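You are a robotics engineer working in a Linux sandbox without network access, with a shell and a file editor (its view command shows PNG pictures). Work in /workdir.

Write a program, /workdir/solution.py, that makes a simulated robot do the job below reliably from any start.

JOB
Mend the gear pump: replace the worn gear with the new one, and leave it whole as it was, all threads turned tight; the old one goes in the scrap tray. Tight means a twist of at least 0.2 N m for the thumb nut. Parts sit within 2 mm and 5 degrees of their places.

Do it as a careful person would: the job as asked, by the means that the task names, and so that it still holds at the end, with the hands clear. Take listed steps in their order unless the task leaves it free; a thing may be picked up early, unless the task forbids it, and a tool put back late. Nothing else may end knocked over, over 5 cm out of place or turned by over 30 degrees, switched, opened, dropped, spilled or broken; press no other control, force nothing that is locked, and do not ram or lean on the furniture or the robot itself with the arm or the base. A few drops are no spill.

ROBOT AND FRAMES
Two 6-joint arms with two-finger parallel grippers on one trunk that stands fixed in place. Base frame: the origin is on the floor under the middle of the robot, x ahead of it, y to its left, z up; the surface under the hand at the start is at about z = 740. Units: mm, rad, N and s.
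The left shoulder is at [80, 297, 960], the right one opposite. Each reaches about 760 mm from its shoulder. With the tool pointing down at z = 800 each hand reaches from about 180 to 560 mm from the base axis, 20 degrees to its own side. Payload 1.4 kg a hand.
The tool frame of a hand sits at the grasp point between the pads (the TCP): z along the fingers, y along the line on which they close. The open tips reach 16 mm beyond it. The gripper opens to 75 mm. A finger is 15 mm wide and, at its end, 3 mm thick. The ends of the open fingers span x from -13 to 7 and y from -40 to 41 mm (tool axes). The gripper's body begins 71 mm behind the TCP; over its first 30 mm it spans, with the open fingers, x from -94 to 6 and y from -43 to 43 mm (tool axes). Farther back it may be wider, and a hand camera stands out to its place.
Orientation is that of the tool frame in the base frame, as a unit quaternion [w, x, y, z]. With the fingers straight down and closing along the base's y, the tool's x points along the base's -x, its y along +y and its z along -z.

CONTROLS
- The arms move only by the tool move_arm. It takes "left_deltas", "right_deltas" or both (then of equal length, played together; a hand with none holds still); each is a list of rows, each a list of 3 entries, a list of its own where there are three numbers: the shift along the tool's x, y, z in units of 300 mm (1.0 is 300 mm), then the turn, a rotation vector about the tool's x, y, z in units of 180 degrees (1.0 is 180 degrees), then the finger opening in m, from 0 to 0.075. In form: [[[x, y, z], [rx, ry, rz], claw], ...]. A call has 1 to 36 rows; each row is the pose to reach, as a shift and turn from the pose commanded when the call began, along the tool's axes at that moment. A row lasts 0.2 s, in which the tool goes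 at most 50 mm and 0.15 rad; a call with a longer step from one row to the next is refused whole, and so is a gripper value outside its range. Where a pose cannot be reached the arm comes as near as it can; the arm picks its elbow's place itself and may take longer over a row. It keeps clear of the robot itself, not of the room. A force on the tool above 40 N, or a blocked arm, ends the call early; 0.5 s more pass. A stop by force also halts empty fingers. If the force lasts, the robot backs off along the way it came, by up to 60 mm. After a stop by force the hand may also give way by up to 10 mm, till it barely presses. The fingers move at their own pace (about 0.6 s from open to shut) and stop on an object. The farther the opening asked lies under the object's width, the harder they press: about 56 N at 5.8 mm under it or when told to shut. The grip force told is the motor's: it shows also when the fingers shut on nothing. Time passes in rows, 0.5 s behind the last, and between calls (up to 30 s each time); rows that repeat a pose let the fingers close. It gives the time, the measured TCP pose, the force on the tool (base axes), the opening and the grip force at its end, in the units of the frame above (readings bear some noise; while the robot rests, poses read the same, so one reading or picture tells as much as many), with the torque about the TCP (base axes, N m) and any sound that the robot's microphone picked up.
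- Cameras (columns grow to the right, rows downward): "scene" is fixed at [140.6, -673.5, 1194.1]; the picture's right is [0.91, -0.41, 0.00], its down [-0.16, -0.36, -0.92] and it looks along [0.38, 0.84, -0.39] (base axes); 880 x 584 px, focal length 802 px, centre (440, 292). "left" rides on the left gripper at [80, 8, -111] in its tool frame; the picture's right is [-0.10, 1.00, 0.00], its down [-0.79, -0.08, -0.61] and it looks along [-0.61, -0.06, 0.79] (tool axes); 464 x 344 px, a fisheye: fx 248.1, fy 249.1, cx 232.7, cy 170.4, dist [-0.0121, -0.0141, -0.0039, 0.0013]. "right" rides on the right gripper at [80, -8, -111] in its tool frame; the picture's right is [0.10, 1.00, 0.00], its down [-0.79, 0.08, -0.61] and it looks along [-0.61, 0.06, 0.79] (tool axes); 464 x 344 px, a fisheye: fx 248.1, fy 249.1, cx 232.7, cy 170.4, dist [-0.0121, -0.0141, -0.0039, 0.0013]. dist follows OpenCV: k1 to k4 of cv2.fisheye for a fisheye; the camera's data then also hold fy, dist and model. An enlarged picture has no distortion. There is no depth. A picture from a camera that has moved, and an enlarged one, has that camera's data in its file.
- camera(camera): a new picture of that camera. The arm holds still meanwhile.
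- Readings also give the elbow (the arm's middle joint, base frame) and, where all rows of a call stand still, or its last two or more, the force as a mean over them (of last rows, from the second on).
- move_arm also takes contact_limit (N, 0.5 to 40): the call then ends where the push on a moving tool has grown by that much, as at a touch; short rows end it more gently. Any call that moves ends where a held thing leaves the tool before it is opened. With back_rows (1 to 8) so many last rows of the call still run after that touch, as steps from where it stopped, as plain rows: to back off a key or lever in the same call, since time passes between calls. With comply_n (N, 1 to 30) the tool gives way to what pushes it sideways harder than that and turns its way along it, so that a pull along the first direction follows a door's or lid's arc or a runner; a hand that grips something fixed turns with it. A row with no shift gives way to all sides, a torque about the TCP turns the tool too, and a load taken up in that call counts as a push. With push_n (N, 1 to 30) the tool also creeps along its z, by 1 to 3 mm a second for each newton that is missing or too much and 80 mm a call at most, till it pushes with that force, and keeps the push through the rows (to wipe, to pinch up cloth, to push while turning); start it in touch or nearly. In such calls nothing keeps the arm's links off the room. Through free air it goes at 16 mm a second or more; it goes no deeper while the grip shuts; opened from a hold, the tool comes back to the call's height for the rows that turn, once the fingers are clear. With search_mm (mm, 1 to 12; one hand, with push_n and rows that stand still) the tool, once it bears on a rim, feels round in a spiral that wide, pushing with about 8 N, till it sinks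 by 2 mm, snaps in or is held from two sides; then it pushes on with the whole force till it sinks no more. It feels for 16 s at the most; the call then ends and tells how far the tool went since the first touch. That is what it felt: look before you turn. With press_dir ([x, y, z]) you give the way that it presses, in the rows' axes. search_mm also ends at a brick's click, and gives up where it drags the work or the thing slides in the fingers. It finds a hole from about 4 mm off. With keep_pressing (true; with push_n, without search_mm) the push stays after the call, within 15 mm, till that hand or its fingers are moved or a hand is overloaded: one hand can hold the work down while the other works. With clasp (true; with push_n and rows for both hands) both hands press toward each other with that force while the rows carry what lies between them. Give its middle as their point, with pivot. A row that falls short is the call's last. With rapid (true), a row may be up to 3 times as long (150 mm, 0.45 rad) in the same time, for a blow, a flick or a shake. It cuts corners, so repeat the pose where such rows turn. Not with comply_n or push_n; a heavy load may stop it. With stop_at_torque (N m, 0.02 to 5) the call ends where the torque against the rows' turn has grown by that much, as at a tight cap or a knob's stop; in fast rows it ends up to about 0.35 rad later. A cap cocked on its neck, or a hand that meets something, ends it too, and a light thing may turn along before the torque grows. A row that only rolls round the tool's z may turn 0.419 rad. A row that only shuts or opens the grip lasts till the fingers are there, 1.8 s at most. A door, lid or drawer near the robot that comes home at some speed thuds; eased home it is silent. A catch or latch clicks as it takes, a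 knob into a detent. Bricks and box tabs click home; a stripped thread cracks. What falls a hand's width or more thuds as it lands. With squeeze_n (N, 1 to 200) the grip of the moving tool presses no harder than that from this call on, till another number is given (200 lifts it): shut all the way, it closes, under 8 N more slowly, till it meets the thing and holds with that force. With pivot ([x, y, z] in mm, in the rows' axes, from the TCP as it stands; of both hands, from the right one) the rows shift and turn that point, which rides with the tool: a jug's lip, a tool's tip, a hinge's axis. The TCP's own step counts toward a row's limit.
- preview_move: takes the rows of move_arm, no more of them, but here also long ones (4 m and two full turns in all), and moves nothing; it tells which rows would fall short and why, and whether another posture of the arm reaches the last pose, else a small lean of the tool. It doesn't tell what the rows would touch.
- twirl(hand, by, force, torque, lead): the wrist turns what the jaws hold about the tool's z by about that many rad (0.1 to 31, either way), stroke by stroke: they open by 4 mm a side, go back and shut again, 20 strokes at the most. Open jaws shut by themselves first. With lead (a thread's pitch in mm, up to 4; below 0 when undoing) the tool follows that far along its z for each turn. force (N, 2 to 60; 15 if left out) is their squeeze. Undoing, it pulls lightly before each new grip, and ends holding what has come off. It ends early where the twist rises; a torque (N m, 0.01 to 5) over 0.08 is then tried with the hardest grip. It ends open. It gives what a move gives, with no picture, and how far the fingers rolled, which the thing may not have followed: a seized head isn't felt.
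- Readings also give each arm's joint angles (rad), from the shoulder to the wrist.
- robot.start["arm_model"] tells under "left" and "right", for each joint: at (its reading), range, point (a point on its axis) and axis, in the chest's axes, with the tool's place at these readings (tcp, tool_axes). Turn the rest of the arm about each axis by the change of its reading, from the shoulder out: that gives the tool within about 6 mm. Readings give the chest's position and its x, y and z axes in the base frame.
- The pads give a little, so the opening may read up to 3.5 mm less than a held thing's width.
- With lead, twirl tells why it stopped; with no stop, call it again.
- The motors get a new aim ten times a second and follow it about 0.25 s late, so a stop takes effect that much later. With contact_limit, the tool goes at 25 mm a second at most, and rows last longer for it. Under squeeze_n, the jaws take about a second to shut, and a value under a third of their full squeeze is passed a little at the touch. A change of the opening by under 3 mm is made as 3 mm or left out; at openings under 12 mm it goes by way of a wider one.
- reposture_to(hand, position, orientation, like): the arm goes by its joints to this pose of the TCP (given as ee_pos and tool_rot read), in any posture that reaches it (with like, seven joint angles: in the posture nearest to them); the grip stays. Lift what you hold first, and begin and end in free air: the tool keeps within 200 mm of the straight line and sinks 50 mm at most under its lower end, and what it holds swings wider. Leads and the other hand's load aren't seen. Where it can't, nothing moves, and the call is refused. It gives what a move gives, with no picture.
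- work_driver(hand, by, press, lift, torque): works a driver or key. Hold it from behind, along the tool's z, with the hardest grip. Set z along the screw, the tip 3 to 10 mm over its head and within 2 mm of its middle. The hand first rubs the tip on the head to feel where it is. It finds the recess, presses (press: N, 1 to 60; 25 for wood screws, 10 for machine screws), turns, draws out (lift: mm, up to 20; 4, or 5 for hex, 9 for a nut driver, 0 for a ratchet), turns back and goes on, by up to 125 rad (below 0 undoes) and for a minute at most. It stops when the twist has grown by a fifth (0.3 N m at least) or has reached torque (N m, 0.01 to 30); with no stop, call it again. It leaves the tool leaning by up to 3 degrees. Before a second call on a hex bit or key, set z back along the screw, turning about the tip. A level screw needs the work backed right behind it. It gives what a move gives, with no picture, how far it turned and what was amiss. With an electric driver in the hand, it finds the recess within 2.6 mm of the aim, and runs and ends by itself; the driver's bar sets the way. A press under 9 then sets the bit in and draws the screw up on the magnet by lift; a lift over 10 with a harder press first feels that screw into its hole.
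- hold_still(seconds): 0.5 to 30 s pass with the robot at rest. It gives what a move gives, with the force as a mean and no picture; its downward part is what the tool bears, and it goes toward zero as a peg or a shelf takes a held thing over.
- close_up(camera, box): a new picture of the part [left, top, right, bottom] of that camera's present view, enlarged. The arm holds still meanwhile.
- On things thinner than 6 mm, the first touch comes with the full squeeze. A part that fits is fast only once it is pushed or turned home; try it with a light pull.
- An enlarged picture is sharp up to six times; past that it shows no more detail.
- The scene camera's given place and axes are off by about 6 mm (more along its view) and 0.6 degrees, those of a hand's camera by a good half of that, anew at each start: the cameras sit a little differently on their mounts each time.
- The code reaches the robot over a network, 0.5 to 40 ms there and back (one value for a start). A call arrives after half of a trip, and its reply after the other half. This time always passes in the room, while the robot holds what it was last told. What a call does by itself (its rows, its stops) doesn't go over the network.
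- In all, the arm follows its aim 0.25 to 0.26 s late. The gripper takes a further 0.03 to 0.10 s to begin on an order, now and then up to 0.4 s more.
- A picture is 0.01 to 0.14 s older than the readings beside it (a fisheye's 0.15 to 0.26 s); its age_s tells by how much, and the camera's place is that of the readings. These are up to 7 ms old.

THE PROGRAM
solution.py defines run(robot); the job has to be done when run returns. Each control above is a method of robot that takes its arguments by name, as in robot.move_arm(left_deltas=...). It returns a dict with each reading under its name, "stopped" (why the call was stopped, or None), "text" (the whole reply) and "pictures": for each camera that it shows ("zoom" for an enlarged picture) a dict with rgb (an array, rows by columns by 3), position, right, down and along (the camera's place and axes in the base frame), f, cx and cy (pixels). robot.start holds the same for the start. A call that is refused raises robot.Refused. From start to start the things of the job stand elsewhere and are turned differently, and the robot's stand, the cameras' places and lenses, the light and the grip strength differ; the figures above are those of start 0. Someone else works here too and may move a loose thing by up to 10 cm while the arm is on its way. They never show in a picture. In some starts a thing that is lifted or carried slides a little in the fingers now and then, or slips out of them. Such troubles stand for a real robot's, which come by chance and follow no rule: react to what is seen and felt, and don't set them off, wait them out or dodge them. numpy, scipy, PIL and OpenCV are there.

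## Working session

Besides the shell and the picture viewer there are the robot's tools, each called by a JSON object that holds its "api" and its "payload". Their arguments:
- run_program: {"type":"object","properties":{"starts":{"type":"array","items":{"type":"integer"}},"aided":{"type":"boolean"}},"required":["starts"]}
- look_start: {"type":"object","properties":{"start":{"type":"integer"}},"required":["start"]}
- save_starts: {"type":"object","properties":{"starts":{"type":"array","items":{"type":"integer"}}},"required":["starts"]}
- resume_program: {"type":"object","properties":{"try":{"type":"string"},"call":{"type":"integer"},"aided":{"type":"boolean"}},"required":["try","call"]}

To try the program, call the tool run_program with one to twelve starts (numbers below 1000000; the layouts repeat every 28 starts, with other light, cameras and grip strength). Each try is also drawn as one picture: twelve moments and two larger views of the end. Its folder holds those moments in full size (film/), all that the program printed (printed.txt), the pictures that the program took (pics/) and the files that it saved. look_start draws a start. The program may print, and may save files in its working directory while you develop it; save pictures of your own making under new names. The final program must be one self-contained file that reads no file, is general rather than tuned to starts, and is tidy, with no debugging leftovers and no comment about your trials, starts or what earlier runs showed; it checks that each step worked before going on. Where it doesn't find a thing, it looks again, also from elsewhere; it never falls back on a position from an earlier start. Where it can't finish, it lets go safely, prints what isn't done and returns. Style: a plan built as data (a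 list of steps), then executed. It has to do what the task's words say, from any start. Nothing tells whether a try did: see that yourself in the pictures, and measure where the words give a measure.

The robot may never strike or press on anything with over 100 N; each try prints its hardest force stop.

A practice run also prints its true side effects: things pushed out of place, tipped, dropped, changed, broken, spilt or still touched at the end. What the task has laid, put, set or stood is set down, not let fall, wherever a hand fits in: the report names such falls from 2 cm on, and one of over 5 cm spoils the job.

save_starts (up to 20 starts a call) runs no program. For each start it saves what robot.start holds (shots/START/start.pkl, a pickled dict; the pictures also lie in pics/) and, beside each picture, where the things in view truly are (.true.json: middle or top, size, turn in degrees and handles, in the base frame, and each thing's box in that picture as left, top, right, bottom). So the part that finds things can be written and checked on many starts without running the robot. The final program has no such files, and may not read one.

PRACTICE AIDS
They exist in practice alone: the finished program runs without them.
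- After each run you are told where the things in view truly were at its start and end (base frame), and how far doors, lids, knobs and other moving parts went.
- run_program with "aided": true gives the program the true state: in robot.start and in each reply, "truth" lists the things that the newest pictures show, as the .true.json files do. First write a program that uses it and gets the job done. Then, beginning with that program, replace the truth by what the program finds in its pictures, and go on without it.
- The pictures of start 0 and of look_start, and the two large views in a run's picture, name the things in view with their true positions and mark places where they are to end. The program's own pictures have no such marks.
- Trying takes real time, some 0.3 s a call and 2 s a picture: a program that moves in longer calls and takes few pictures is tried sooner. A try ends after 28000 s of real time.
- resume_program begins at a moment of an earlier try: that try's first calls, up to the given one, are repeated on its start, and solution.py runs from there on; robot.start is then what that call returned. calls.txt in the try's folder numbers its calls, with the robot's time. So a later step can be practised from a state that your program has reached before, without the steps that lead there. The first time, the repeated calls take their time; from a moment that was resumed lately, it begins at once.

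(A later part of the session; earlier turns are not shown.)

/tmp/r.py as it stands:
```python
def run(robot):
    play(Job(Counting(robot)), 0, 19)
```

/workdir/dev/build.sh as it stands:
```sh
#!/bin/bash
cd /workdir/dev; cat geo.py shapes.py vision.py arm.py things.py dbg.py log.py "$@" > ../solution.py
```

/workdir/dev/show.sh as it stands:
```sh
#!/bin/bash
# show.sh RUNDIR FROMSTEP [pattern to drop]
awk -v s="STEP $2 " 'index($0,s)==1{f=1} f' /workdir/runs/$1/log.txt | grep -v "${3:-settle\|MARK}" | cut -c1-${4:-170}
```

```bash
cd /workdir; dev/show.sh 018_start7 3 'settle\|MARK\|closed on\|sight 0\|held\|look.*True\|stroke.*[^e]$\|None$\|lifted' 140 | grep -v "stroke z.*rose" | head -120
```

```text
STEP 3 stand the new gear up within reach call 42 t 55.0
  direct new gear cost inf [0. 0.]
  relay by left to [308. 476. 740.] 90 cost 1.43 [-25.32  20.  ] goal pitch -11.0
  down [-0.4 -1.1  1.1  0.   0.1  0.1] [ 2.6  2.3 -1.8]
  direct new gear cost inf [0. 0.]
  relay by left to [308. 476. 740.] 38 cost 2.19 [33.92 30.  ] goal pitch -22.0
  down [ 1.8  0.6  3.8  0.4 -0.5 -0. ] [2.6 1.3 3.5]
  direct new gear cost inf [0. 0.]
  relay by left to [308. 476. 740.] 0 cost 1.40 [33. 25.] goal pitch -13.0
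  down [ 0.1  0.3  3.6  0.1 -0.  -0.1] [-0.1  0.5  3.3]
  direct new gear cost 0.65 [44.98 10.  ]
STEP 4 take off thumb nut 1 call 133 t 154.1
sweep [  15.   -101.58  118.42]
  down [ 2.1 -0.7  1.5  0.  -0.   0.1] [ 0.1 -0.1  2.9]
STEP 5 take off thumb nut 2 call 190 t 318.0
sweep [  15.   -101.07  118.93]
  down [ 0.5 -0.5  2.6 -0.2  0.1  0.1] [-0.3 -0.2  3.9]
STEP 6 take off thumb nut 3 call 248 t 481.5
sweep [  15.   -116.58  103.42]
  down [ 1.9 -0.6  2.8  0.1 -0.5  0.1] [ 0.6 -0.3  3. ]
STEP 7 take off thumb nut 4 call 304 t 645.0
sweep [  15.   -115.03  104.97]
  down [ 1.9  1.1  3.2 -0.  -0.4 -0.3] [-0.2 -0.9  2. ]
STEP 8 take off the cover call 363 t 810.3
  way 1.768351719149037 [-89.84  10.  ] [468.  92. 740.]
  down [ 0.2 -0.3 -0.6 -0.1  0.1  0.3] [ 0.6 -0.2  0.8]
STEP 9 take off the wear plate call 391 t 842.0
  way 1.7918938008970604 [-89.73  10.  ] [ 308. -108.  740.]
  down [ 0.7 -0.1  0.3  0.1 -0.2  0.2] [-0.3 -0.5  1.3]
STEP 10 tell the worn gear from the sound one call 422 t 878.5
  bore (0, -18) 0.69 221 phase -0.0 brown 0.09
  bore (0, 18) 0.68 219 phase 14.5 brown 0.62
STEP 11 take out the worn gear call 426 t 885.2
  way 0.9529527565465798 [-15.01  20.  ] [404. -84. 740.]
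  down [-0.  -0.4  0.6 -0.   0.1 -0.1] [ 3.6 -4.4  0.5]
STEP 12 put the worn gear in the scrap tray call 456 t 917.9
  direct worn gear cost 0.97 [30.02 20.  ]
  down [ 0.4  0.2 -1.7 -0.1  0.2 -0. ] [1.  0.1 3.4]
STEP 13 fit the new gear call 501 t 967.7
  bore [  0. -18.] 0.71 218 phase 29.0 brown 0.09
  direct new gear cost 0.99 [44.98 10.  ]
  line up [ -0.1   0.8 -75.5   1.1   0.5   4.5]
  line up [  1.3   0.7 -22.5  -0.4   0.1   0. ]
  line up [  0.3   2.  -23.8  -0.1   0.1   0.1]
  line up [  0.4   0.2 -23.7   0.   -0.2  -0. ]
  lowered to 14 height 16.9 [ 0.  -0.2  2.9 -0.1  0.3  0.1] [-0.9  0.  -0.3]
  pressed 0 height 12.8 [-0.9 -0.8 -1.2 -0.1  0.7  0. ] [-2.3  0.5 -1.8]
  lowered to 6 height 8.7 [-0.2 -0.5  2.6 -0.   0.5  0.1] [ 0.4 -0.1 -1.2]
  pressed 0 height 4.5 [-0.4 -0.8 -1.5 -0.2  0.6  0. ] [-7.2  0.8 -0.5]
  lowered to 0 height 4.4 [-0.1 -0.5  4.4 -0.2  0.5  0. ] [ 0.6 -0.1  1.9]
  pressed 0 height 2.9 [-0.2 -0.   2.9 -0.2  0.6  0.1] [-7.9 -0.4  1.6]
  pressed 1.5 height 1.0 [-0.7 -0.3  1.  -0.3  0.4 -0.1] [-5.   0.8  1.4]
  home 0.4
  seated new gear 0.73 210 [-0.5  0.3  0.1  0.3  1.1 -0.4]
STEP 14 put the wear plate back call 569 t 1037.3
  direct wear plate cost 1.78 [-59.59  10.  ]
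  line up [ -1.7   0.6 -39.6  -0.5   0.6   0. ]
  line up [ -0.1   0.1 -30.9   0.1   0.5   0.2]
  lowered to 22 height 21.7 [-0.1  0.2 -0.4 -0.1 -0.5 -0.2] [-0.4 -0.3  0.4]
  lowered to 14 height 13.9 [ 0.3  0.  -0.1 -0.1 -0.5 -0.2] [-0.9  0.6  0.5]
  lowered to 0 height 0.0 [ 0.5  0.2 -0.  -0.1 -0.5 -0.2] [ 0.3 -0.8  0.3]
  home -0.8
  seated wear plate 0.73 265 [-0.3  0.2 -0.3 -0.2 -0.1 -0.1]
STEP 15 put the cover back call 606 t 1081.2
  direct cover cost 1.79 [-29.62  10.  ]
  line up [  1.9  -1.4 -30.7   0.3  -0.4  -0. ]
  line up [ -0.2  -1.  -24.6   0.1  -0.3   0.3]
  line up [ -0.4   0.2 -23.8  -0.1   0.1  -0.1]
  lowered to 14 height 15.4 [ 0.3 -0.4  1.4  0.2  0.2  0. ] [-1.9 -0.1 -4.4]
  lowered to 6 height 8.1 [ 0.1 -0.2  2.1  0.1 -0.1 -0.1] [ 0.3 -0.6 -3.7]
  pressed 0 height 4.3 [-0.9 -0.5 -1.7 -0.   0.   0.1] [ 0.4  0.5 -4.9]
  lowered to 0 height 1.4 [ 0.3 -0.9  1.4  0.1 -0.1 -0.2] [-4.   1.5 -3.6]
  home -1.1
  seated cover 0.57 305 [ 1.4 -0.   1.  -0.5 -0.9  0.8]
STEP 16 screw on thumb nut 1 call 654 t 1128.3
  direct thumb nut cost 0.63 [30.02 15.  ]
  line up [ -1.2  -6.1 -27.8  -0.6  -0.1   0. ]
  line up [ -0.3   2.  -15.3   0.2  -0.3   0. ]
  line up [  1.2   0.7 -14.8  -0.2   0.   -0. ]
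  line up [  0.2  -0.1 -16.4   0.    0.   -0. ]
  lowered to 6.0 height 11.1 [ 1.5  0.3  5.1 -0.2 -0.4  0.1] [-3.   0.   2.1]
  pressed 0 height 6.1 [ 1.6 -1.2  0.1 -0.6 -0.4  0.2] [-0.5 -1.4  3.3]
  pull rose 1.6 [ 5.3  1.  -3.1]
  back -0.1
  pull rose 1.6 [-3.  -1.5 -4.1]
  back -0.0
  pull rose 1.8 [-2.5 -1.1 -2.6]
  back -0.1
   STOP left stopped in row 28 (left hand): the torque grew by the amount asked; the commanded pose is now the measured one
  stroke z 57.9 sank 1.6 tool 826.9 [0. 0. 0. 0. 0. 0.] [1.3 0.3 1.5] [ 0.03 -0.06 -0.11] stopped in row 28 (left hand): the torque grew by 
  seated thumb nut 0.81 103 [-0.1  0.1 -0.1 -0.   0.7  0.2]
STEP 17 screw on thumb nut 3 call 758 t 1330.3
  direct thumb nut cost 0.64 [30.02 15.  ]
  line up [ -3.8  -1.7 -30.1  -0.    0.6   0. ]
  line up [  0.2   1.3 -15.5   0.2  -0.1  -0. ]
  line up [  0.3   1.4 -15.4   0.2   0.    0. ]
  line up [  0.4   1.2 -15.4   0.2   0.    0. ]
  lowered to 6.0 height 11.8 [ 1.1 -1.   5.8 -0.5 -0.1 -0.3] [-1.5 -0.6  1.7]
  pressed 0 height 7.5 [ 0.5 -3.5  1.5 -0.5  0.2 -0.2] [ 4.3 -1.4  2.6]
  pull rose 1.5 [ 3.  -0.4 -3.5]
  back -0.1
  pull rose 1.5 [-0.7 -0.6 -5. ]
  back -0.1
  pull rose 1.0 [-2.1 -0.3 -4.7]
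  back 0.0
   STOP left stopped in row 28 (left hand): the torque grew by the amount asked; the commanded pose is now the measured one
  stroke z 57.9 sank 1.2 tool 825.9 [0. 0. 0. 0. 0. 0.] [ 1.6 -0.1  1.4] [ 0.   -0.3  -0.15] stopped in row 28 (left hand): the torque grew 
  seated thumb nut 0.77 119 [ 2.8 -0.7  1.8  0.1 -1.9 -0. ]
  seated thumb nut 0.78 117 [ 1.4 -2.8  1.7 -1.   0.1 -0.1]
  seated thumb nut 0.72 136 [ 2.3  2.   2.6  0.5 -1.9  0.3]
STEP 18 screw on thumb nut 2 call 863 t 1558.4
  direct thumb nut cost 0.59 [30.02 15.  ]
  line up [ -3.2  -5.6 -31.1   0.3  -0.1  -0. ]
  line up [ -0.2   0.3 -14.4   0.   -0.1  -0. ]
  lowered to 6.0 height 7.7 [ 0.3 -0.6  1.7 -0.  -0.1 -0.1] [0.  0.3 0.1]
  pull rose 1.5 [-0.2  1.2 -6.2]
  back -0.1
  pull rose 1.4 [ 1.9  0.2 -4. ]
  back 0.4
  pull rose 1.6 [-2.4 -0.4 -3. ]
```

```bash
cd /workdir/dev; wc -l *.py *.sh; cat go.sh; cat show.sh; ls /workdir/runs | tail -8
```

```text
  267 arm.py
   24 base.py
   46 cam.py
   16 dbg.py
   16 devrun.py
    9 ed.py
   26 env.py
  172 geo.py
  365 job.py
   34 log.py
   10 mont.py
    8 off.py
  142 shapes.py
  334 steps.py
  149 things.py
  186 vision.py
    2 x.py
    2 build.sh
    6 go.sh
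    3 show.sh
 1817 total
#!/bin/bash
# go.sh new LAST | go.sh RUN CALL LAST [FIRST]
cd /workdir/dev
if [ "$1" = new ]; then echo -e "def run(robot):\n    play(Job(Counting(robot)), 0, $2)" > /tmp/r.py
else echo -e "def run(robot):\n    job, index = restore(robot, '$1', $2)\n    play(job, ${4:-index}, $3)" > /tmp/r.py; fi
./build.sh job.py steps.py devrun.py /tmp/r.py; python -m pyflakes ../solution.py 2>/dev/null | grep -v "imported but\|redefinition"
#!/bin/bash
# show.sh RUNDIR FROMSTEP [pattern to drop]
awk -v s="STEP $2 " 'index($0,s)==1{f=1} f' /workdir/runs/$1/log.txt | grep -v "${3:-settle\|MARK}" | cut -c1-${4:-170}
015_start53
016_start0
016_start4
017_start0
017_start23
017_start7
018_start0
018_start7
```

```bash
cd /workdir/dev; cat arm.py
```

```text
# ---------------------------------------------------------------- arms

class Trouble(Exception):
    """Something did not go as planned."""


def tool_pose(point, yaw, pitch=0.0, depth=0.0):
    """The tool pointing down at a point, depth beyond its TCP, with the wrist tipped by pitch to its camera's side."""
    axes = turn([0, 0, yaw]) @ turn([0, -pitch, 0]) @ np.diag([-1.0, 1.0, -1.0])
    return pose(point - depth * axes[:, 2], axes)


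def difference(to, since):
    return np.r_[to[:3, 3] - since[:3, 3], turn_vector(to[:3, :3] @ since[:3, :3].T)]


def displaced(frame, change):
    return pose(frame[:3, 3] + change[:3], turn(change[3:]) @ frame[:3, :3])


def nearest_on(way, frame):
    """The pose on a way of poses that is nearest to frame."""
    weights, poses = np.array([1, 1, 1, 60, 60, 60]) ** 2, []
    for start, end in zip(way, way[1:]):
        step = difference(end, start)
        share = (difference(frame, start) * weights) @ step / ((step * weights) @ step + 1e-9)
        poses.append(displaced(start, np.clip(share, 0, 1) * step))
    return min(poses, key=lambda item: difference(frame, item) ** 2 @ weights)


class Arm:
    """One arm. Its motors' readings are off from the true pose; sights of a landmark correct them.

    The error has lasting offsets and a passing play, each of the six joints and of the place, and
    three entries for the landmark's own place and yaw. The joints are springs: the command leads the
    goal by as much as the effort (a force at the held thing) asks for, and by a trim against friction.
    """

    OFFSETS = np.r_[np.radians([0.7, 1.0, 1.2, 2.5, 2.0, 4.0]), 4.0, 4.0, 5.0]
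    PLAY = np.r_[np.radians([0.15, 0.1, 0.15, 0.4, 0.3, 0.3]), 0.5, 0.5, 0.5]
    STIFFNESS = np.array([80, 80, 80, 40, 10, 10]) * 1e3

    def __init__(self, robot, side):
        self.robot, self.side = robot, side
        self.sign = 1 if side == "left" else -1
        self.base = np.array([60.0, 300.0 * self.sign, robot.start["chest position"][2]])
        right, along = unit([-0.098 * self.sign, 0.9952, 0]), unit([-0.6093, -0.06 * self.sign, 0.7907])
        self.mount = pose([80.5, 8 * self.sign, -110.5], np.c_[right, np.cross(along, right), along])
        self.lens = robot.start["pictures"][side]
        self.take_readings(robot.start)
        self.command = self.goal = self.read
        self.opening = min(self.width, 75.0)
        self.trim, self.effort, self.lever = np.zeros(6), np.zeros(3), np.zeros(3)
        self.held = self.held_width = self.hold = self.landmark = None
        self.parked = False
        self.error = np.zeros(21)
        self.doubt = np.diag(np.r_[self.OFFSETS, self.PLAY, 0, 0, 0] ** 2)
        self.last_sight = self.read
        self.learn(self.sensitivity(self.read, self.read[:3, 3]), np.zeros(6), np.diag([6.0, 6, 6, 9, 9, 9]) ** 2)

    def take_readings(self, reply):
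        w, *xyz = reply[self.side + "_tool_rot"]
        self.read = pose(reply[self.side + "_ee_pos"], Rotation.from_quat([*xyz, w]).as_matrix())
        self.force = np.array(reply[self.side + "_force"], float)
        self.torque = np.array(reply[self.side + "_torque"], float)
        self.width = float(reply[self.side + "_gripper_width"])

    def links(self, read):
        """Axes and points of the joints at a pose, and how far (mm) that pose lies within the arm's limits."""
        x, _, z = read[:3, :3].T
        wrist = read[:3, 3] - 44 * x - 166.4 * z
        out = unit((wrist - self.base) * [1, 1, 0])
        across = cross(UP, out)
        swing = unit(cross(z, across))
        pitch = wrist - 74 * cross(across, swing)
        shoulder = self.base + 20 * out
        span = np.linalg.norm(pitch - shoulder)
        slope = np.arctan2((pitch - shoulder) @ UP, (pitch - shoulder) @ out)
        slope += np.arccos(np.clip((264 ** 2 + span ** 2 - 252.3 ** 2) / (2 * 264 * span), -1, 1))
        elbow = shoulder + 264 * (np.cos(slope) * out + np.sin(slope) * UP)
        bend = np.arctan2(cross(pitch - elbow, wrist - pitch) @ across, (pitch - elbow) @ (wrist - pitch)) - 0.24
        roll = np.arctan2(cross(x, -swing) @ z, -x @ swing)
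        slack = min(516.3 - span, span - 150, (1.536 - abs(bend)) * 150, (2.059 - abs(roll)) * 100)
        axes, points = [UP, across, across, across, swing, z], [self.base, shoulder, elbow, pitch, wrist, wrist]
        return np.array(axes), np.array(points), slack

    def sensitivity(self, read, point):
        axes, points, _ = self.links(read)
        slopes = np.hstack([np.vstack([np.cross(axes, point - points).T, axes.T]), np.eye(6, 3)])
        return np.hstack([slopes, slopes, np.zeros((6, 3))])

    def true_for(self, read):
        return displaced(read, self.sensitivity(read, read[:3, 3]) @ self.error)

    def read_for(self, true):
        read = true
        for _ in range(3):
            read = displaced(true, -self.sensitivity(read, read[:3, 3]) @ self.error)
        return read

    @property
    def tool(self):
        return self.true_for(self.read)

    @property
    def aim(self):
        return self.true_for(self.goal)

    def slack(self, true):
        return self.links(self.read_for(true))[2]

    def bearing(self, point):
        return np.arctan2(point[1] - self.base[1], point[0] - self.base[0])

    def heading(self, frame):
        """The hand's yaw, counted within the range of its wrist."""
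        middle = self.bearing(frame[:3, 3])
        return middle + wrap(np.arctan2(-frame[0, 1], frame[1, 1]) - middle)

    def within_reach(self, true, margin=5):
        inward = unit((self.base - true[:3, 3]) * [1, 1, 0])
        tries = (shifted(true, inward * step) for step in range(0, 300, 6))
        return next((item for item in tries if self.slack(item) > margin), true)

    def learn(self, slopes, miss, noise):
        moved = difference(self.read, self.last_sight)
        kept = np.exp(-(np.linalg.norm(moved[:3]) + 200 * np.linalg.norm(moved[3:])) / 400 - 0.15)
        fade = np.r_[np.ones(9), np.full(9, kept), np.ones(3)]
        self.doubt = self.doubt * np.outer(fade, fade) + np.diag(np.r_[np.zeros(9), self.PLAY ** 2, 0, 0, 0] * (1 - fade ** 2))
        miss = miss + slopes @ (self.error * (1 - fade))
        gain = self.doubt @ slopes.T @ np.linalg.inv(slopes @ self.doubt @ slopes.T + noise)
        self.error = self.error * fade + gain @ miss
        self.doubt = self.doubt - gain @ slopes @ self.doubt
        self.last_sight = self.read

    def set_landmark(self, frame):
        self.landmark = upright([*frame[:2, 3], TABLE], yaw_of(frame))
        self.doubt[18:, :] = self.doubt[:, 18:] = 0
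        self.doubt[18:, 18:] = np.diag([40.0, 40.0, 0.3]) ** 2

    def anchor(self, fit):
        """Corrects the arm, and the landmark's place, from a fit of the landmark."""
        point = apply(fit.frame, fit.centre)
        miss = np.r_[apply(self.landmark, fit.centre) - point, difference(self.landmark, fit.frame)[3:]]
        noise = np.linalg.inv(fit.information + np.eye(6) * 1e-3) + np.diag(np.r_[0.1, 0.1, 0.15, [0.002] * 3] ** 2)
        slopes = self.sensitivity(self.read, point)
        slopes[[0, 1, 5], [18, 19, 20]] = -1
        self.learn(slopes, miss, noise)
        x, y, yaw = self.error[18:]
        self.landmark = nudged(self.landmark, np.array([x, y, 0, 0, 0, yaw]), fit.centre)
        self.error[18:] = 0

    def command_for(self, goal):
        slopes = self.sensitivity(goal, goal[:3, 3])[:, :6]
        wrench = np.r_[self.effort, cross(goal[:3, :3] @ self.lever, self.effort)]
        return displaced(goal, self.trim + slopes @ (slopes.T @ wrench / self.STIFFNESS))

    def send(self, commands, opening=None, **options):
        """Plays poses of the motors, one a row; returns why they were cut short, if they were."""
        self.opening = self.opening if opening is None else float(np.clip(opening, 0, 75))
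        poses = [self.command]
        for command in commands:
            start, step = poses[-1], difference(command, poses[-1])
            count = int(max(np.linalg.norm(step[:3]) / 48, np.linalg.norm(step[3:]) / 0.148)) + 1
            poses += [displaced(start, step * (k + 1) / count) for k in range(count)]
        for first in range(1, len(poses), 36):
            way = poses[first - 1:first + 36]
            steps = [inverse(way[0]) @ command for command in way[1:]]
            rows = [[list(step[:3, 3] / 300), list(turn_vector(step[:3, :3]) / np.pi), self.opening / 1000] for step in steps]
            reply = self.robot.move_arm(**{self.side + "_deltas": rows}, **options)
            self.take_readings(reply)
            self.command = way[-1]
            if reply["stopped"] or "approached as far as" in reply["text"] or "ound" in reply["text"]: log('   STOP', self.side, short(reply)[:400])  #DEV
            if reply["stopped"] or ("approached as far as" in reply["text"] and self.links(way[-1])[2] < 0):
                self.command, self.goal = nearest_on(way, self.command_for(self.read)), self.read
                self.check_hold()
                return reply["stopped"] or "out of reach"
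        self.check_hold()
        return None

    def check_hold(self):
        if self.held and self.width < self.held_width - 5:
            thing, self.held = self.held, None
            thing.frame, thing.lost = self.tool @ self.hold, True
            self.relax()
            raise Trouble(f"the {thing.name} slipped out of the fingers")

    def way(self, start, end, pace=30, depth=0, swing=0.14):
        """True poses, a row apart, that take the point at depth along a straight line."""
        points = [apply(frame, [0, 0, depth]) for frame in (start, end)]
        yaws = [self.heading(frame) for frame in (start, end)]
        tips = [turn([0, 0, -yaw]) @ frame[:3, :3] for yaw, frame in zip(yaws, (start, end))]
        tipping = turn_vector(tips[1] @ tips[0].T)
        angle = np.hypot(yaws[1] - yaws[0], np.linalg.norm(tipping))
        count = int(np.ceil(max(np.linalg.norm(points[1] - points[0]) / pace, angle / swing, 1e-3)))
        poses = []
        for share in np.arange(1, count + 1) / count:
            axes = turn([0, 0, yaws[0] + share * (yaws[1] - yaws[0])]) @ turn(share * tipping) @ tips[0]
            poses.append(pose(points[0] + share * (points[1] - points[0]) - depth * axes[:, 2], axes))
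        return poses

    def move(self, *targets, opening=None, pace=30, depth=0, swing=0.14, **options):
        poses = [self.aim]
        for target in targets:
            poses += self.way(poses[-1], target, pace, depth, swing)
        commands = [self.command_for(self.read_for(frame)) for frame in poses[1:]]
        self.goal = self.read_for(poses[-1])
        return self.send(commands + commands[-1:], opening, **options)

    def settle(self, *targets, within=1.5, height=2.0, tries=5, **options):
        """Moves through free air and works off what sag and friction leave of the way."""
        stopped = self.move(*targets, **options)
        for count in range(tries + 1):
            miss = difference(self.goal, self.read)
            near = max(np.linalg.norm(miss[:2]), np.linalg.norm(miss[3:]) * 50) < within and abs(miss[2]) < height
            if stopped or near or count == tries:
                break
            self.trim = self.trim + 0.7 * miss / max(1, np.linalg.norm(miss[:3]) / 25, np.linalg.norm(miss[3:]) / 0.1)
            stopped = self.send([self.command_for(self.goal)])
        log('    settle', count, near, dd(miss), 'trim', dd(self.trim))  #DEV
        return stopped

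    def exert(self, *efforts):
        """Changes the force that the hand exerts, a row for each value, without changing its goal."""
        commands = []
        for self.effort in efforts:
            commands.append(self.command_for(self.goal))
        return self.send(commands)

    def relax(self):
        """Takes the place where the hand has got to for its goal, so that it doesn't jump when it lets go."""
        self.goal = self.read
        self.exert(np.zeros(3))

    def pause(self, seconds=0.5):
        self.take_readings(self.robot.hold_still(seconds=seconds))
        self.check_hold()

    def grip(self, opening):
        return self.send([self.command_for(self.goal)], opening)

    def wide_view(self):
        return View(self.robot.camera(camera=self.side)["pictures"][self.side], self.tool @ self.mount)

    def close_view(self, points, margin):
        """An enlarged picture of some points in the room, with a margin (mm) about them."""
        place = self.tool @ self.mount
        lens = View(self.lens, place)
        pixels, border = lens.project(points), margin * lens.scale(points.mean(0))
        size = np.array(lens.rgb.shape[1::-1])
        low = np.clip(pixels.min(0) - border, 0, size - 40)
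        high = np.clip(pixels.max(0) + border, low + 40, size)
        return View(self.robot.close_up(camera=self.side, box=[*map(int, low), *map(int, high)])["pictures"]["zoom"], place)

    def fingers(self):
        return [(shape, self.tool @ place) for shape, place in fingers(self.width)]

    def calibrate(self):
        """Finds how the camera sits on its mount from the open fingertips; returns how well they were seen."""
        view = self.close_view(apply(self.tool, OPEN_TIPS.points), 10)
        fit = search([view.seen_from(self.mount)], [(OPEN_TIPS, pose())], [pose()], 16, [6, 6, 6, 0.2, 0.2, 0.2], step=1)
        if fit.score > 0.6:
            self.mount = inverse(fit.frame) @ self.mount
        log('calibrate', self.side, round(fit.score, 2), self.mount[:3, 3])  #DEV
        return fit.score > 0.6
```

```bash
cd /workdir/dev; cat steps.py; cat devrun.py
```

```text
# ---------------------------------------------------------------- the job

THREAD, HEAD = 6.0, 19.5


class Job(Bench):
    """The steps of the repair. Each can be begun anew from whatever state a trouble has left."""

    def ready_hands(self):
        for arm in (self.right, self.left):
            self.park(arm)
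            for yaw in (0.5, -0.5, 0):
                arm.pause()
                if arm.calibrate():
                    break
                arm.move(tool_pose(arm.aim[:3, 3], yaw, EASY_PITCH))

    def over_pump(self, off, yaw, reach=10):
        arm = self.left
        self.travel(arm, arm.within_reach(tool_pose(self.pump.frame[:3, 3] + off, yaw, EASY_PITCH)), 75)
        return self.sight(arm, reach)

    def find_pump(self):
        arm = self.left
        arm.landmark, self.pump.lost = None, True
        for vantage in VANTAGES:
            self.scan(arm, vantage, [self.holder, self.pump])
            if not self.pump.lost:
                break
        else:
            raise Trouble("the pump was not found")
        self.holder.lost = True
        arm.set_landmark(self.pump.frame)
        self.sight(arm, 30)
        views = [self.over_pump(off, yaw, 14) for off, yaw in
                 (((-50, 0, 170), 0), ((-40, 70, 140), -1.1), ((-40, -70, 140), 0.9), ((-30, 0, 130), 0))]
        if sum(view is not None for view in views) < 3:
            raise Trouble("the pump was not seen well")

    def survey(self):
        wanted = [self.tray, self.holder, self.new_gear]
        x, y = self.pump.frame[:2, 3]
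        for count, vantage in enumerate([(x - 170, y + 200), (x - 170, y), (x - 170, y - 200), (x - 70, y - 260)] + VANTAGES):
            self.scan(self.left, vantage, wanted)
            if count >= 3 and not any(thing.lost for thing in wanted):
                break
        for thing in (self.tray, self.new_gear):
            if thing.lost:
                self.find(self.right, thing)
        self.note_clutter()
        Image.fromarray(np.uint8(np.dstack([self.clutter, (self.bare_votes > 0) * 120, self.clutter * 0]))[::-1, ::-1]).save('map.png')  #DEV

    def lay_out_new_gear(self):
        self.bring_near(self.left, self.new_gear, Seat(self.pump, pose([0, 0, 75]), 0), range(0, 30, 5))

    def sweep(self, stud):
        """The pitch, and the least and greatest yaw, with which the left hand can turn the nut on a stud."""
        arm, head, best = self.left, apply(self.pump.frame, [*stud, 58 + HEAD]), (0, None)
        yaws = arm.bearing(head) + np.radians(np.arange(-130, 131, 5))
        for pitch in np.radians([15, 20, 25, 30]):
            fits = [min(arm.slack(tool_pose(head + rise * UP, yaw, pitch, 9.5)) for rise in (-5, 30)) > 7 for yaw in yaws]
            runs, count = ndimage.label(fits)
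            for run in range(1, count + 1):
                if np.sum(runs == run) > best[0] + 6:
                    best = np.sum(runs == run), (pitch, *yaws[runs == run][[0, -1]])
        if best[1] is None:
            raise Trouble("a thumb nut is out of reach")
        return best[1]

    def stroke(self, nut, pitch, start, end, **options):
        """Turns the held nut from one yaw to another, following the thread; returns why it stopped early, if it did."""
        arm, rise = self.left, (end - start) / (2 * np.pi)
        stopped = arm.move(nut.grasp(end, pitch, rise), depth=9.5, **options)
        nut.seat = raised(nut.seat, (arm.heading(arm.tool) - start) / (2 * np.pi))
        self.update_pump()
        return stopped

    def approach_nut(self, nut, yaw, pitch):
        arm = self.left
        self.travel(arm, nut.grasp(yaw, pitch, 32), 75)
        if self.sight(arm) is None:
            raise Trouble("the pump was not seen well")
        arm.settle(nut.grasp(yaw, pitch, 18), opening=36, within=2.5, height=4)
        arm.settle(nut.grasp(yaw, pitch), pace=8, height=1.2)

    def unscrew(self, index):
        arm, nut = self.left, self.nuts[index]
        if nut.seat is not None:
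            pitch, low, high = self.sweep(STUDS[index])
            log('sweep', np.degrees([pitch, low, high]))  #DEV
            self.approach_nut(nut, low, pitch)
            for _ in range(int(2.2 * THREAD * 2 * np.pi / (high - low))):
                self.close_on(arm, nut)
                start = arm.tool
                arm.effort = 3.5 * UP * (nut.seat[2, 3] > 58 + THREAD / 2)
                self.stroke(nut, pitch, low, high)
                log(f'  stroke z {nut.seat[2, 3]:.1f} rose {arm.tool[2, 3] - start[2, 3]:.1f}', dd(difference(arm.tool, arm.aim)), arm.force, arm.torque)  #DEV
                if arm.tool[2, 3] - start[2, 3] > 5:
                    break
                arm.held, arm.effort = None, np.zeros(3)
                nut.seat[2, 3] = min(nut.seat[2, 3], 58 + THREAD)
                arm.grip(36)
                arm.move(nut.grasp(low, pitch), depth=9.5)
            else:
                raise Trouble("a thumb nut does not come off")
            arm.effort = nut.kind.weight * UP
            arm.settle(nut.grasp(high, pitch, 18), pace=4, within=3, height=4)
            nut.seat = None
            self.update_pump()
            self.put_aside(arm)
        if nut.lost:
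            self.find(arm, nut)

    def lift_off(self, name):
        arm, thing = self.left, getattr(self, name)
        if thing.seat is not None:
            grasps = self.grasps(arm, thing, range(0, 35, 5))
            ways = [(self.best_way(arm, thing, Spot(point), grasps), Spot(point)) for point in self.free_spots(thing, {arm}, 3)]
            way, spot = min(ways, key=lambda item: item[0].cost, default=(NO_WAY, None))
            log('  way', way.cost, np.degrees([way.yaw, way.pitch]), spot.point)  #DEV
            if way is NO_WAY:
                raise Trouble(f"the {thing.name} can't be moved aside")
            self.take(arm, thing, way)
            self.set_down(arm, spot, way.goal)
        if thing.lost:
            self.find(arm, thing)

    def gear_in(self, view, bore):
        """The fit of the gear in a bore, in the pump's frame, and how brown the gear's face is."""
        blockers = self.left.fingers() + [(HOUSING, self.pump.frame)]
        guesses = [self.pump.frame @ upright([*bore, 11], yaw) for yaw in np.radians(range(0, 30, 5))]
        fit = search([view], self.worn_gear.parts, guesses, 1, (0.6, 0.6, 0.6, 1, 1, 6), blockers, 1, 6, (1, 0.6, 0.35))
        face = apply(self.pump.frame, np.c_[arc(*bore, 12), np.full(36, 42)])
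        red, _, blue = np.log(np.median(sample(view.rgb, view.project(face)[None])[0], 0) + 8.0)
        shot(f'bore{bore[1]}', view, self.worn_gear.parts, fit, blockers)  #DEV
        log(f'  bore {bore} {fit.score:.2f} {fit.count} phase {np.degrees(yaw_of(inverse(self.pump.frame) @ fit.frame)):.1f} brown {red - blue:.2f}')  #DEV
        return upright([*bore, 11], yaw_of(inverse(self.pump.frame) @ fit.frame)), fit.score, red - blue

    def views_of_gears(self):
        for off, yaw in (((-20, 0, 120), 0), ((10, 0, 110), 0.3), ((0, 30, 120), -1.0), ((0, -30, 120), 1.0)):
            view = self.over_pump(off, yaw)
            if view is not None:
                yield view

    def tell_gears_apart(self):
        for view in self.views_of_gears():
            sound, worn = sorted((self.gear_in(view, bore) for bore in BORES), key=lambda gear: gear[2])
            if worn[2] - sound[2] > 0.15 and min(worn[1], sound[1]) > 0.4:
                self.worn_gear.seat, self.sound_gear.seat = worn[0], sound[0]
                return self.update_pump()
        raise Trouble("the worn gear can't be told from the sound one")

    def take_out_worn_gear(self):
        arm, gear = self.left, self.worn_gear
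        if gear.seat is not None:
            grasps = self.grasps(arm, gear, range(5, 35, 5))
            spots = [Spot(point) for point in self.free_spots(gear, {self.left, self.right})]
            way, spot = min(((self.best_way(arm, gear, spot, grasps), spot) for spot in spots),
                            key=lambda item: item[0].cost, default=(NO_WAY, None))
            log('  way', way.cost, np.degrees([way.yaw, way.pitch]), spot.point)  #DEV
            if way is NO_WAY:
                raise Trouble("the worn gear can't be moved aside")
            self.take(arm, gear, way)
            self.set_down(arm, spot, way.goal)
        if gear.lost:
            self.find(arm, gear)

    def in_tray(self):
        gear = self.worn_gear
        local = apply(inverse(self.tray.frame) @ gear.frame, GEAR.centre)
        return not gear.lost and np.all(np.abs(local) < [60, 45, 34])

    def scrap_worn_gear(self):
        arm, gear = self.right, self.worn_gear
        self.make_ready(arm)
        if gear.lost:
            self.find(arm, gear)
        if not self.in_tray():
            way = self.bring_near(arm, gear, Spot(self.tray.frame[:3, 3] + 4 * UP))
            self.make_ready(arm)
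            self.take(arm, gear, way)
            self.travel(arm, raised(way.goal, 50))
            if self.sight(arm, 25) is None:
                raise Trouble("the scrap tray has moved")
            self.set_down(arm, Spot(self.tray.frame[:3, 3] + 4 * UP), way.goal)
            self.travel(arm, arm.within_reach(raised(arm.aim, 70)), 75)
            gear.lost = not self.look(arm, gear)
        if not self.in_tray():
            raise Trouble("the worn gear is not seen in the scrap tray")

    def height_over(self, seat):
        arm = self.left
        return (arm.tool @ arm.hold)[2, 3] - seat.point[2]

    def sinks_to(self, seat, height):
        """Presses the held thing down lightly, and stirs it if it is caught; tells whether it has sunk to that height."""
        arm, thing = self.left, self.left.held
        bearing = thing.kind.weight * UP
        for sideways in (0, 1.5, 2.5, 3.5):
            if self.height_over(seat) < height:
                break
            circle = arc(0, 0, sideways)[::3] if sideways else np.zeros((0, 2))
            arm.exert(*[bearing + [x, y, -1.5] for x, y in circle], bearing - 1.5 * UP)
            log(f'  pressed {sideways} height {self.height_over(seat):.1f}', dd(difference(arm.tool, arm.aim)), arm.force)  #DEV
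        arm.effort = bearing
        return self.height_over(seat) < height

    def insert(self, seat, rough, end):
        """Lines the held thing up over its seat by sight and lets it slide in, to the height end over the seat."""
        arm, thing = self.left, self.left.held
        entry = thing.kind.entry
        self.travel(arm, raised(self.goal_at(arm, seat, rough), seat.hover))
        for attempt in range(6):
            for count in range(4):
                self.sight(arm)
                self.check_grip(arm)
                goal = self.goal_at(arm, seat, rough)
                miss = difference(seat.frame_for(thing, arm.tool @ arm.hold), arm.tool @ arm.hold)
                log('  line up', dd(miss))  #DEV
                if count and np.linalg.norm(miss[:2]) + 40 * abs(miss[5]) < 1 and np.linalg.norm(miss[3:5]) < 0.03:
                    break
                if np.linalg.norm(miss[:2]) > 3:
                    arm.settle(raised(goal, max(-miss[2], entry + 4)), pace=6)
                arm.settle(raised(goal, entry + 4), pace=6, within=0.6, height=1.2)
            for height in sorted({max(end, entry - 6), max(end, entry - 14), end}, reverse=True):
                arm.move(raised(goal, height), pace=2.5)
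                log(f'  lowered to {height} height {self.height_over(seat):.1f}', dd(difference(arm.tool, arm.aim)), arm.force)  #DEV
                if not self.sinks_to(seat, height + 2):
                    break
            else:
                return
            arm.move(raised(goal, entry + 5), pace=4)
        raise Trouble(f"the {thing.name} does not go into its place")

    def seated(self, thing, local):
        """Looks whether a part lies in the pump as it should, within a millimetre or so."""
        for off, yaw in (((-50, 0, 110), 0), ((-40, 50, 110), -0.9), ((-40, -50, 110), 0.9)):
            view = self.over_pump(off, yaw)
            if view is not None:
                guesses = [self.pump.frame @ raised(local, rise) for rise in (0, 4, 9, 15, 22)]
                blockers = self.blockers(self.left, thing)
                fit = search([view], thing.parts, guesses, 2, (0.7, 0.7, 3, 2, 2, 4), blockers, 1, 8, FINE)
                found = inverse(self.pump.frame) @ fit.frame
                shot('seated', view, thing.parts, fit, blockers)  #DEV
                log(f'  seated {thing.name} {fit.score:.2f} {fit.count}', dd(difference(found, local)))  #DEV
                if fit.score > 0.45 and abs(found[2, 3] - local[2, 3]) < 1.5 and tilt_of(found) < 2.5:
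                    return True
        return False

    def fit_part(self, thing, local, period):
        arm, seat = self.left, Seat(self.pump, local, period)
        way = self.bring_near(arm, thing, seat, range(0, 35, 5))
        self.take(arm, thing, way)
        self.insert(seat, way.goal, 0)
        arm.exert(-2 * UP)
        log(f'  home {self.height_over(seat):.1f}')  #DEV
        self.let_go(arm)
        thing.seat = local
        self.update_pump()
        if not self.seated(thing, local):
            raise Trouble(f"the {thing.name} does not lie as it should")

    def fit_new_gear(self):
        for view in self.views_of_gears():
            seat, score, _ = self.gear_in(view, self.sound_gear.seat[:2, 3])
            if score > 0.4:
                self.sound_gear.seat = seat
                break
        sound = self.sound_gear.seat
        self.fit_part(self.new_gear, upright([0, -sound[1, 3], 11], np.pi / 12 - yaw_of(sound)), np.pi / 6)

    def put_back(self, name, height):
        self.fit_part(getattr(self, name), pose([0, 0, height]), 2 * np.pi)

    def screw_on(self, index):
        arm, nut, stud = self.left, self.nuts[index], STUDS[index]
        pitch, low, high = self.sweep(stud)
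        seat = Seat(self.pump, pose([*stud, 58]), 0)
        way = self.bring_near(arm, nut, seat, [np.degrees(pitch)])
        self.take(arm, nut, way)
        self.insert(seat, tool_pose(seat.point + HEAD * UP, high, pitch, 9.5), THREAD)
        nut.seat = raised(seat.local, THREAD)
        self.update_pump()
        mark(self, -1)
        for count in range(16):
            start = arm.tool
            arm.effort = -2.5 * UP
            stopped = self.stroke(nut, pitch, high, low, stop_at_torque=0.25)
            log(f'  stroke z {nut.seat[2, 3]:.1f} sank {start[2, 3] - arm.tool[2, 3]:.1f} tool {arm.tool[2, 3]:.1f}', dd(difference(arm.tool, arm.aim)), arm.force, arm.torque, stopped)  #DEV
            if stopped:
                break
            if count < 3:
                z = arm.tool[2, 3]
                arm.exert(3.5 * UP); log(f'  pull rose {arm.tool[2, 3] - z:.1f}', arm.force)
                arm.exert(-2.5 * UP); log(f'  back {arm.tool[2, 3] - z:.1f}')
            arm.held, arm.effort = None, np.zeros(3)
            arm.grip(36)
            arm.move(nut.grasp(high, pitch), depth=9.5)
            self.close_on(arm, nut)
        self.let_go(arm)
        self.seated(nut, seat.local)

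    def clear_hands(self):
        for arm in (self.left, self.right):
            self.park(arm)

    def recover(self):
        """Sets down what a hand still holds and lifts the hands clear."""
        for arm in (self.left, self.right):
            if arm.held and arm.held.seat is not None:
                self.let_go(arm)
            elif arm.held:
                self.put_aside(arm)


PLAN = [
    ("get the hands ready", Job.ready_hands),
    ("find the pump", Job.find_pump),
    ("find the new gear, the tray and free places", Job.survey),
    ("stand the new gear up within reach", Job.lay_out_new_gear),
    *[(f"take off thumb nut {index + 1}", Job.unscrew, index) for index in range(4)],
    ("take off the cover", Job.lift_off, "cover"),
    ("take off the wear plate", Job.lift_off, "plate"),
    ("tell the worn gear from the sound one", Job.tell_gears_apart),
    ("take out the worn gear", Job.take_out_worn_gear),
    ("put the worn gear in the scrap tray", Job.scrap_worn_gear),
    ("fit the new gear", Job.fit_new_gear),
    ("put the wear plate back", Job.put_back, "plate", 42),
    ("put the cover back", Job.put_back, "cover", 50),
    *[(f"screw on thumb nut {index + 1}", Job.screw_on, index) for index in (0, 2, 1, 3)],
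    ("take the hands clear", Job.clear_hands),
]


def play(job, first, last, tries=3):
    for index in range(first, last):
        label, action, *args = PLAN[index]
        log('STEP', index, label, 'call', _R[0].n, 't', _R[0].t)
        for attempt in range(tries):
            try:
                job.recover()
                action(job, *args)
                break
            except Trouble as trouble:
                log('TROUBLE', trouble);print('TROUBLE', index, trouble)
        else:
            return
        mark(job, index + 1)
```

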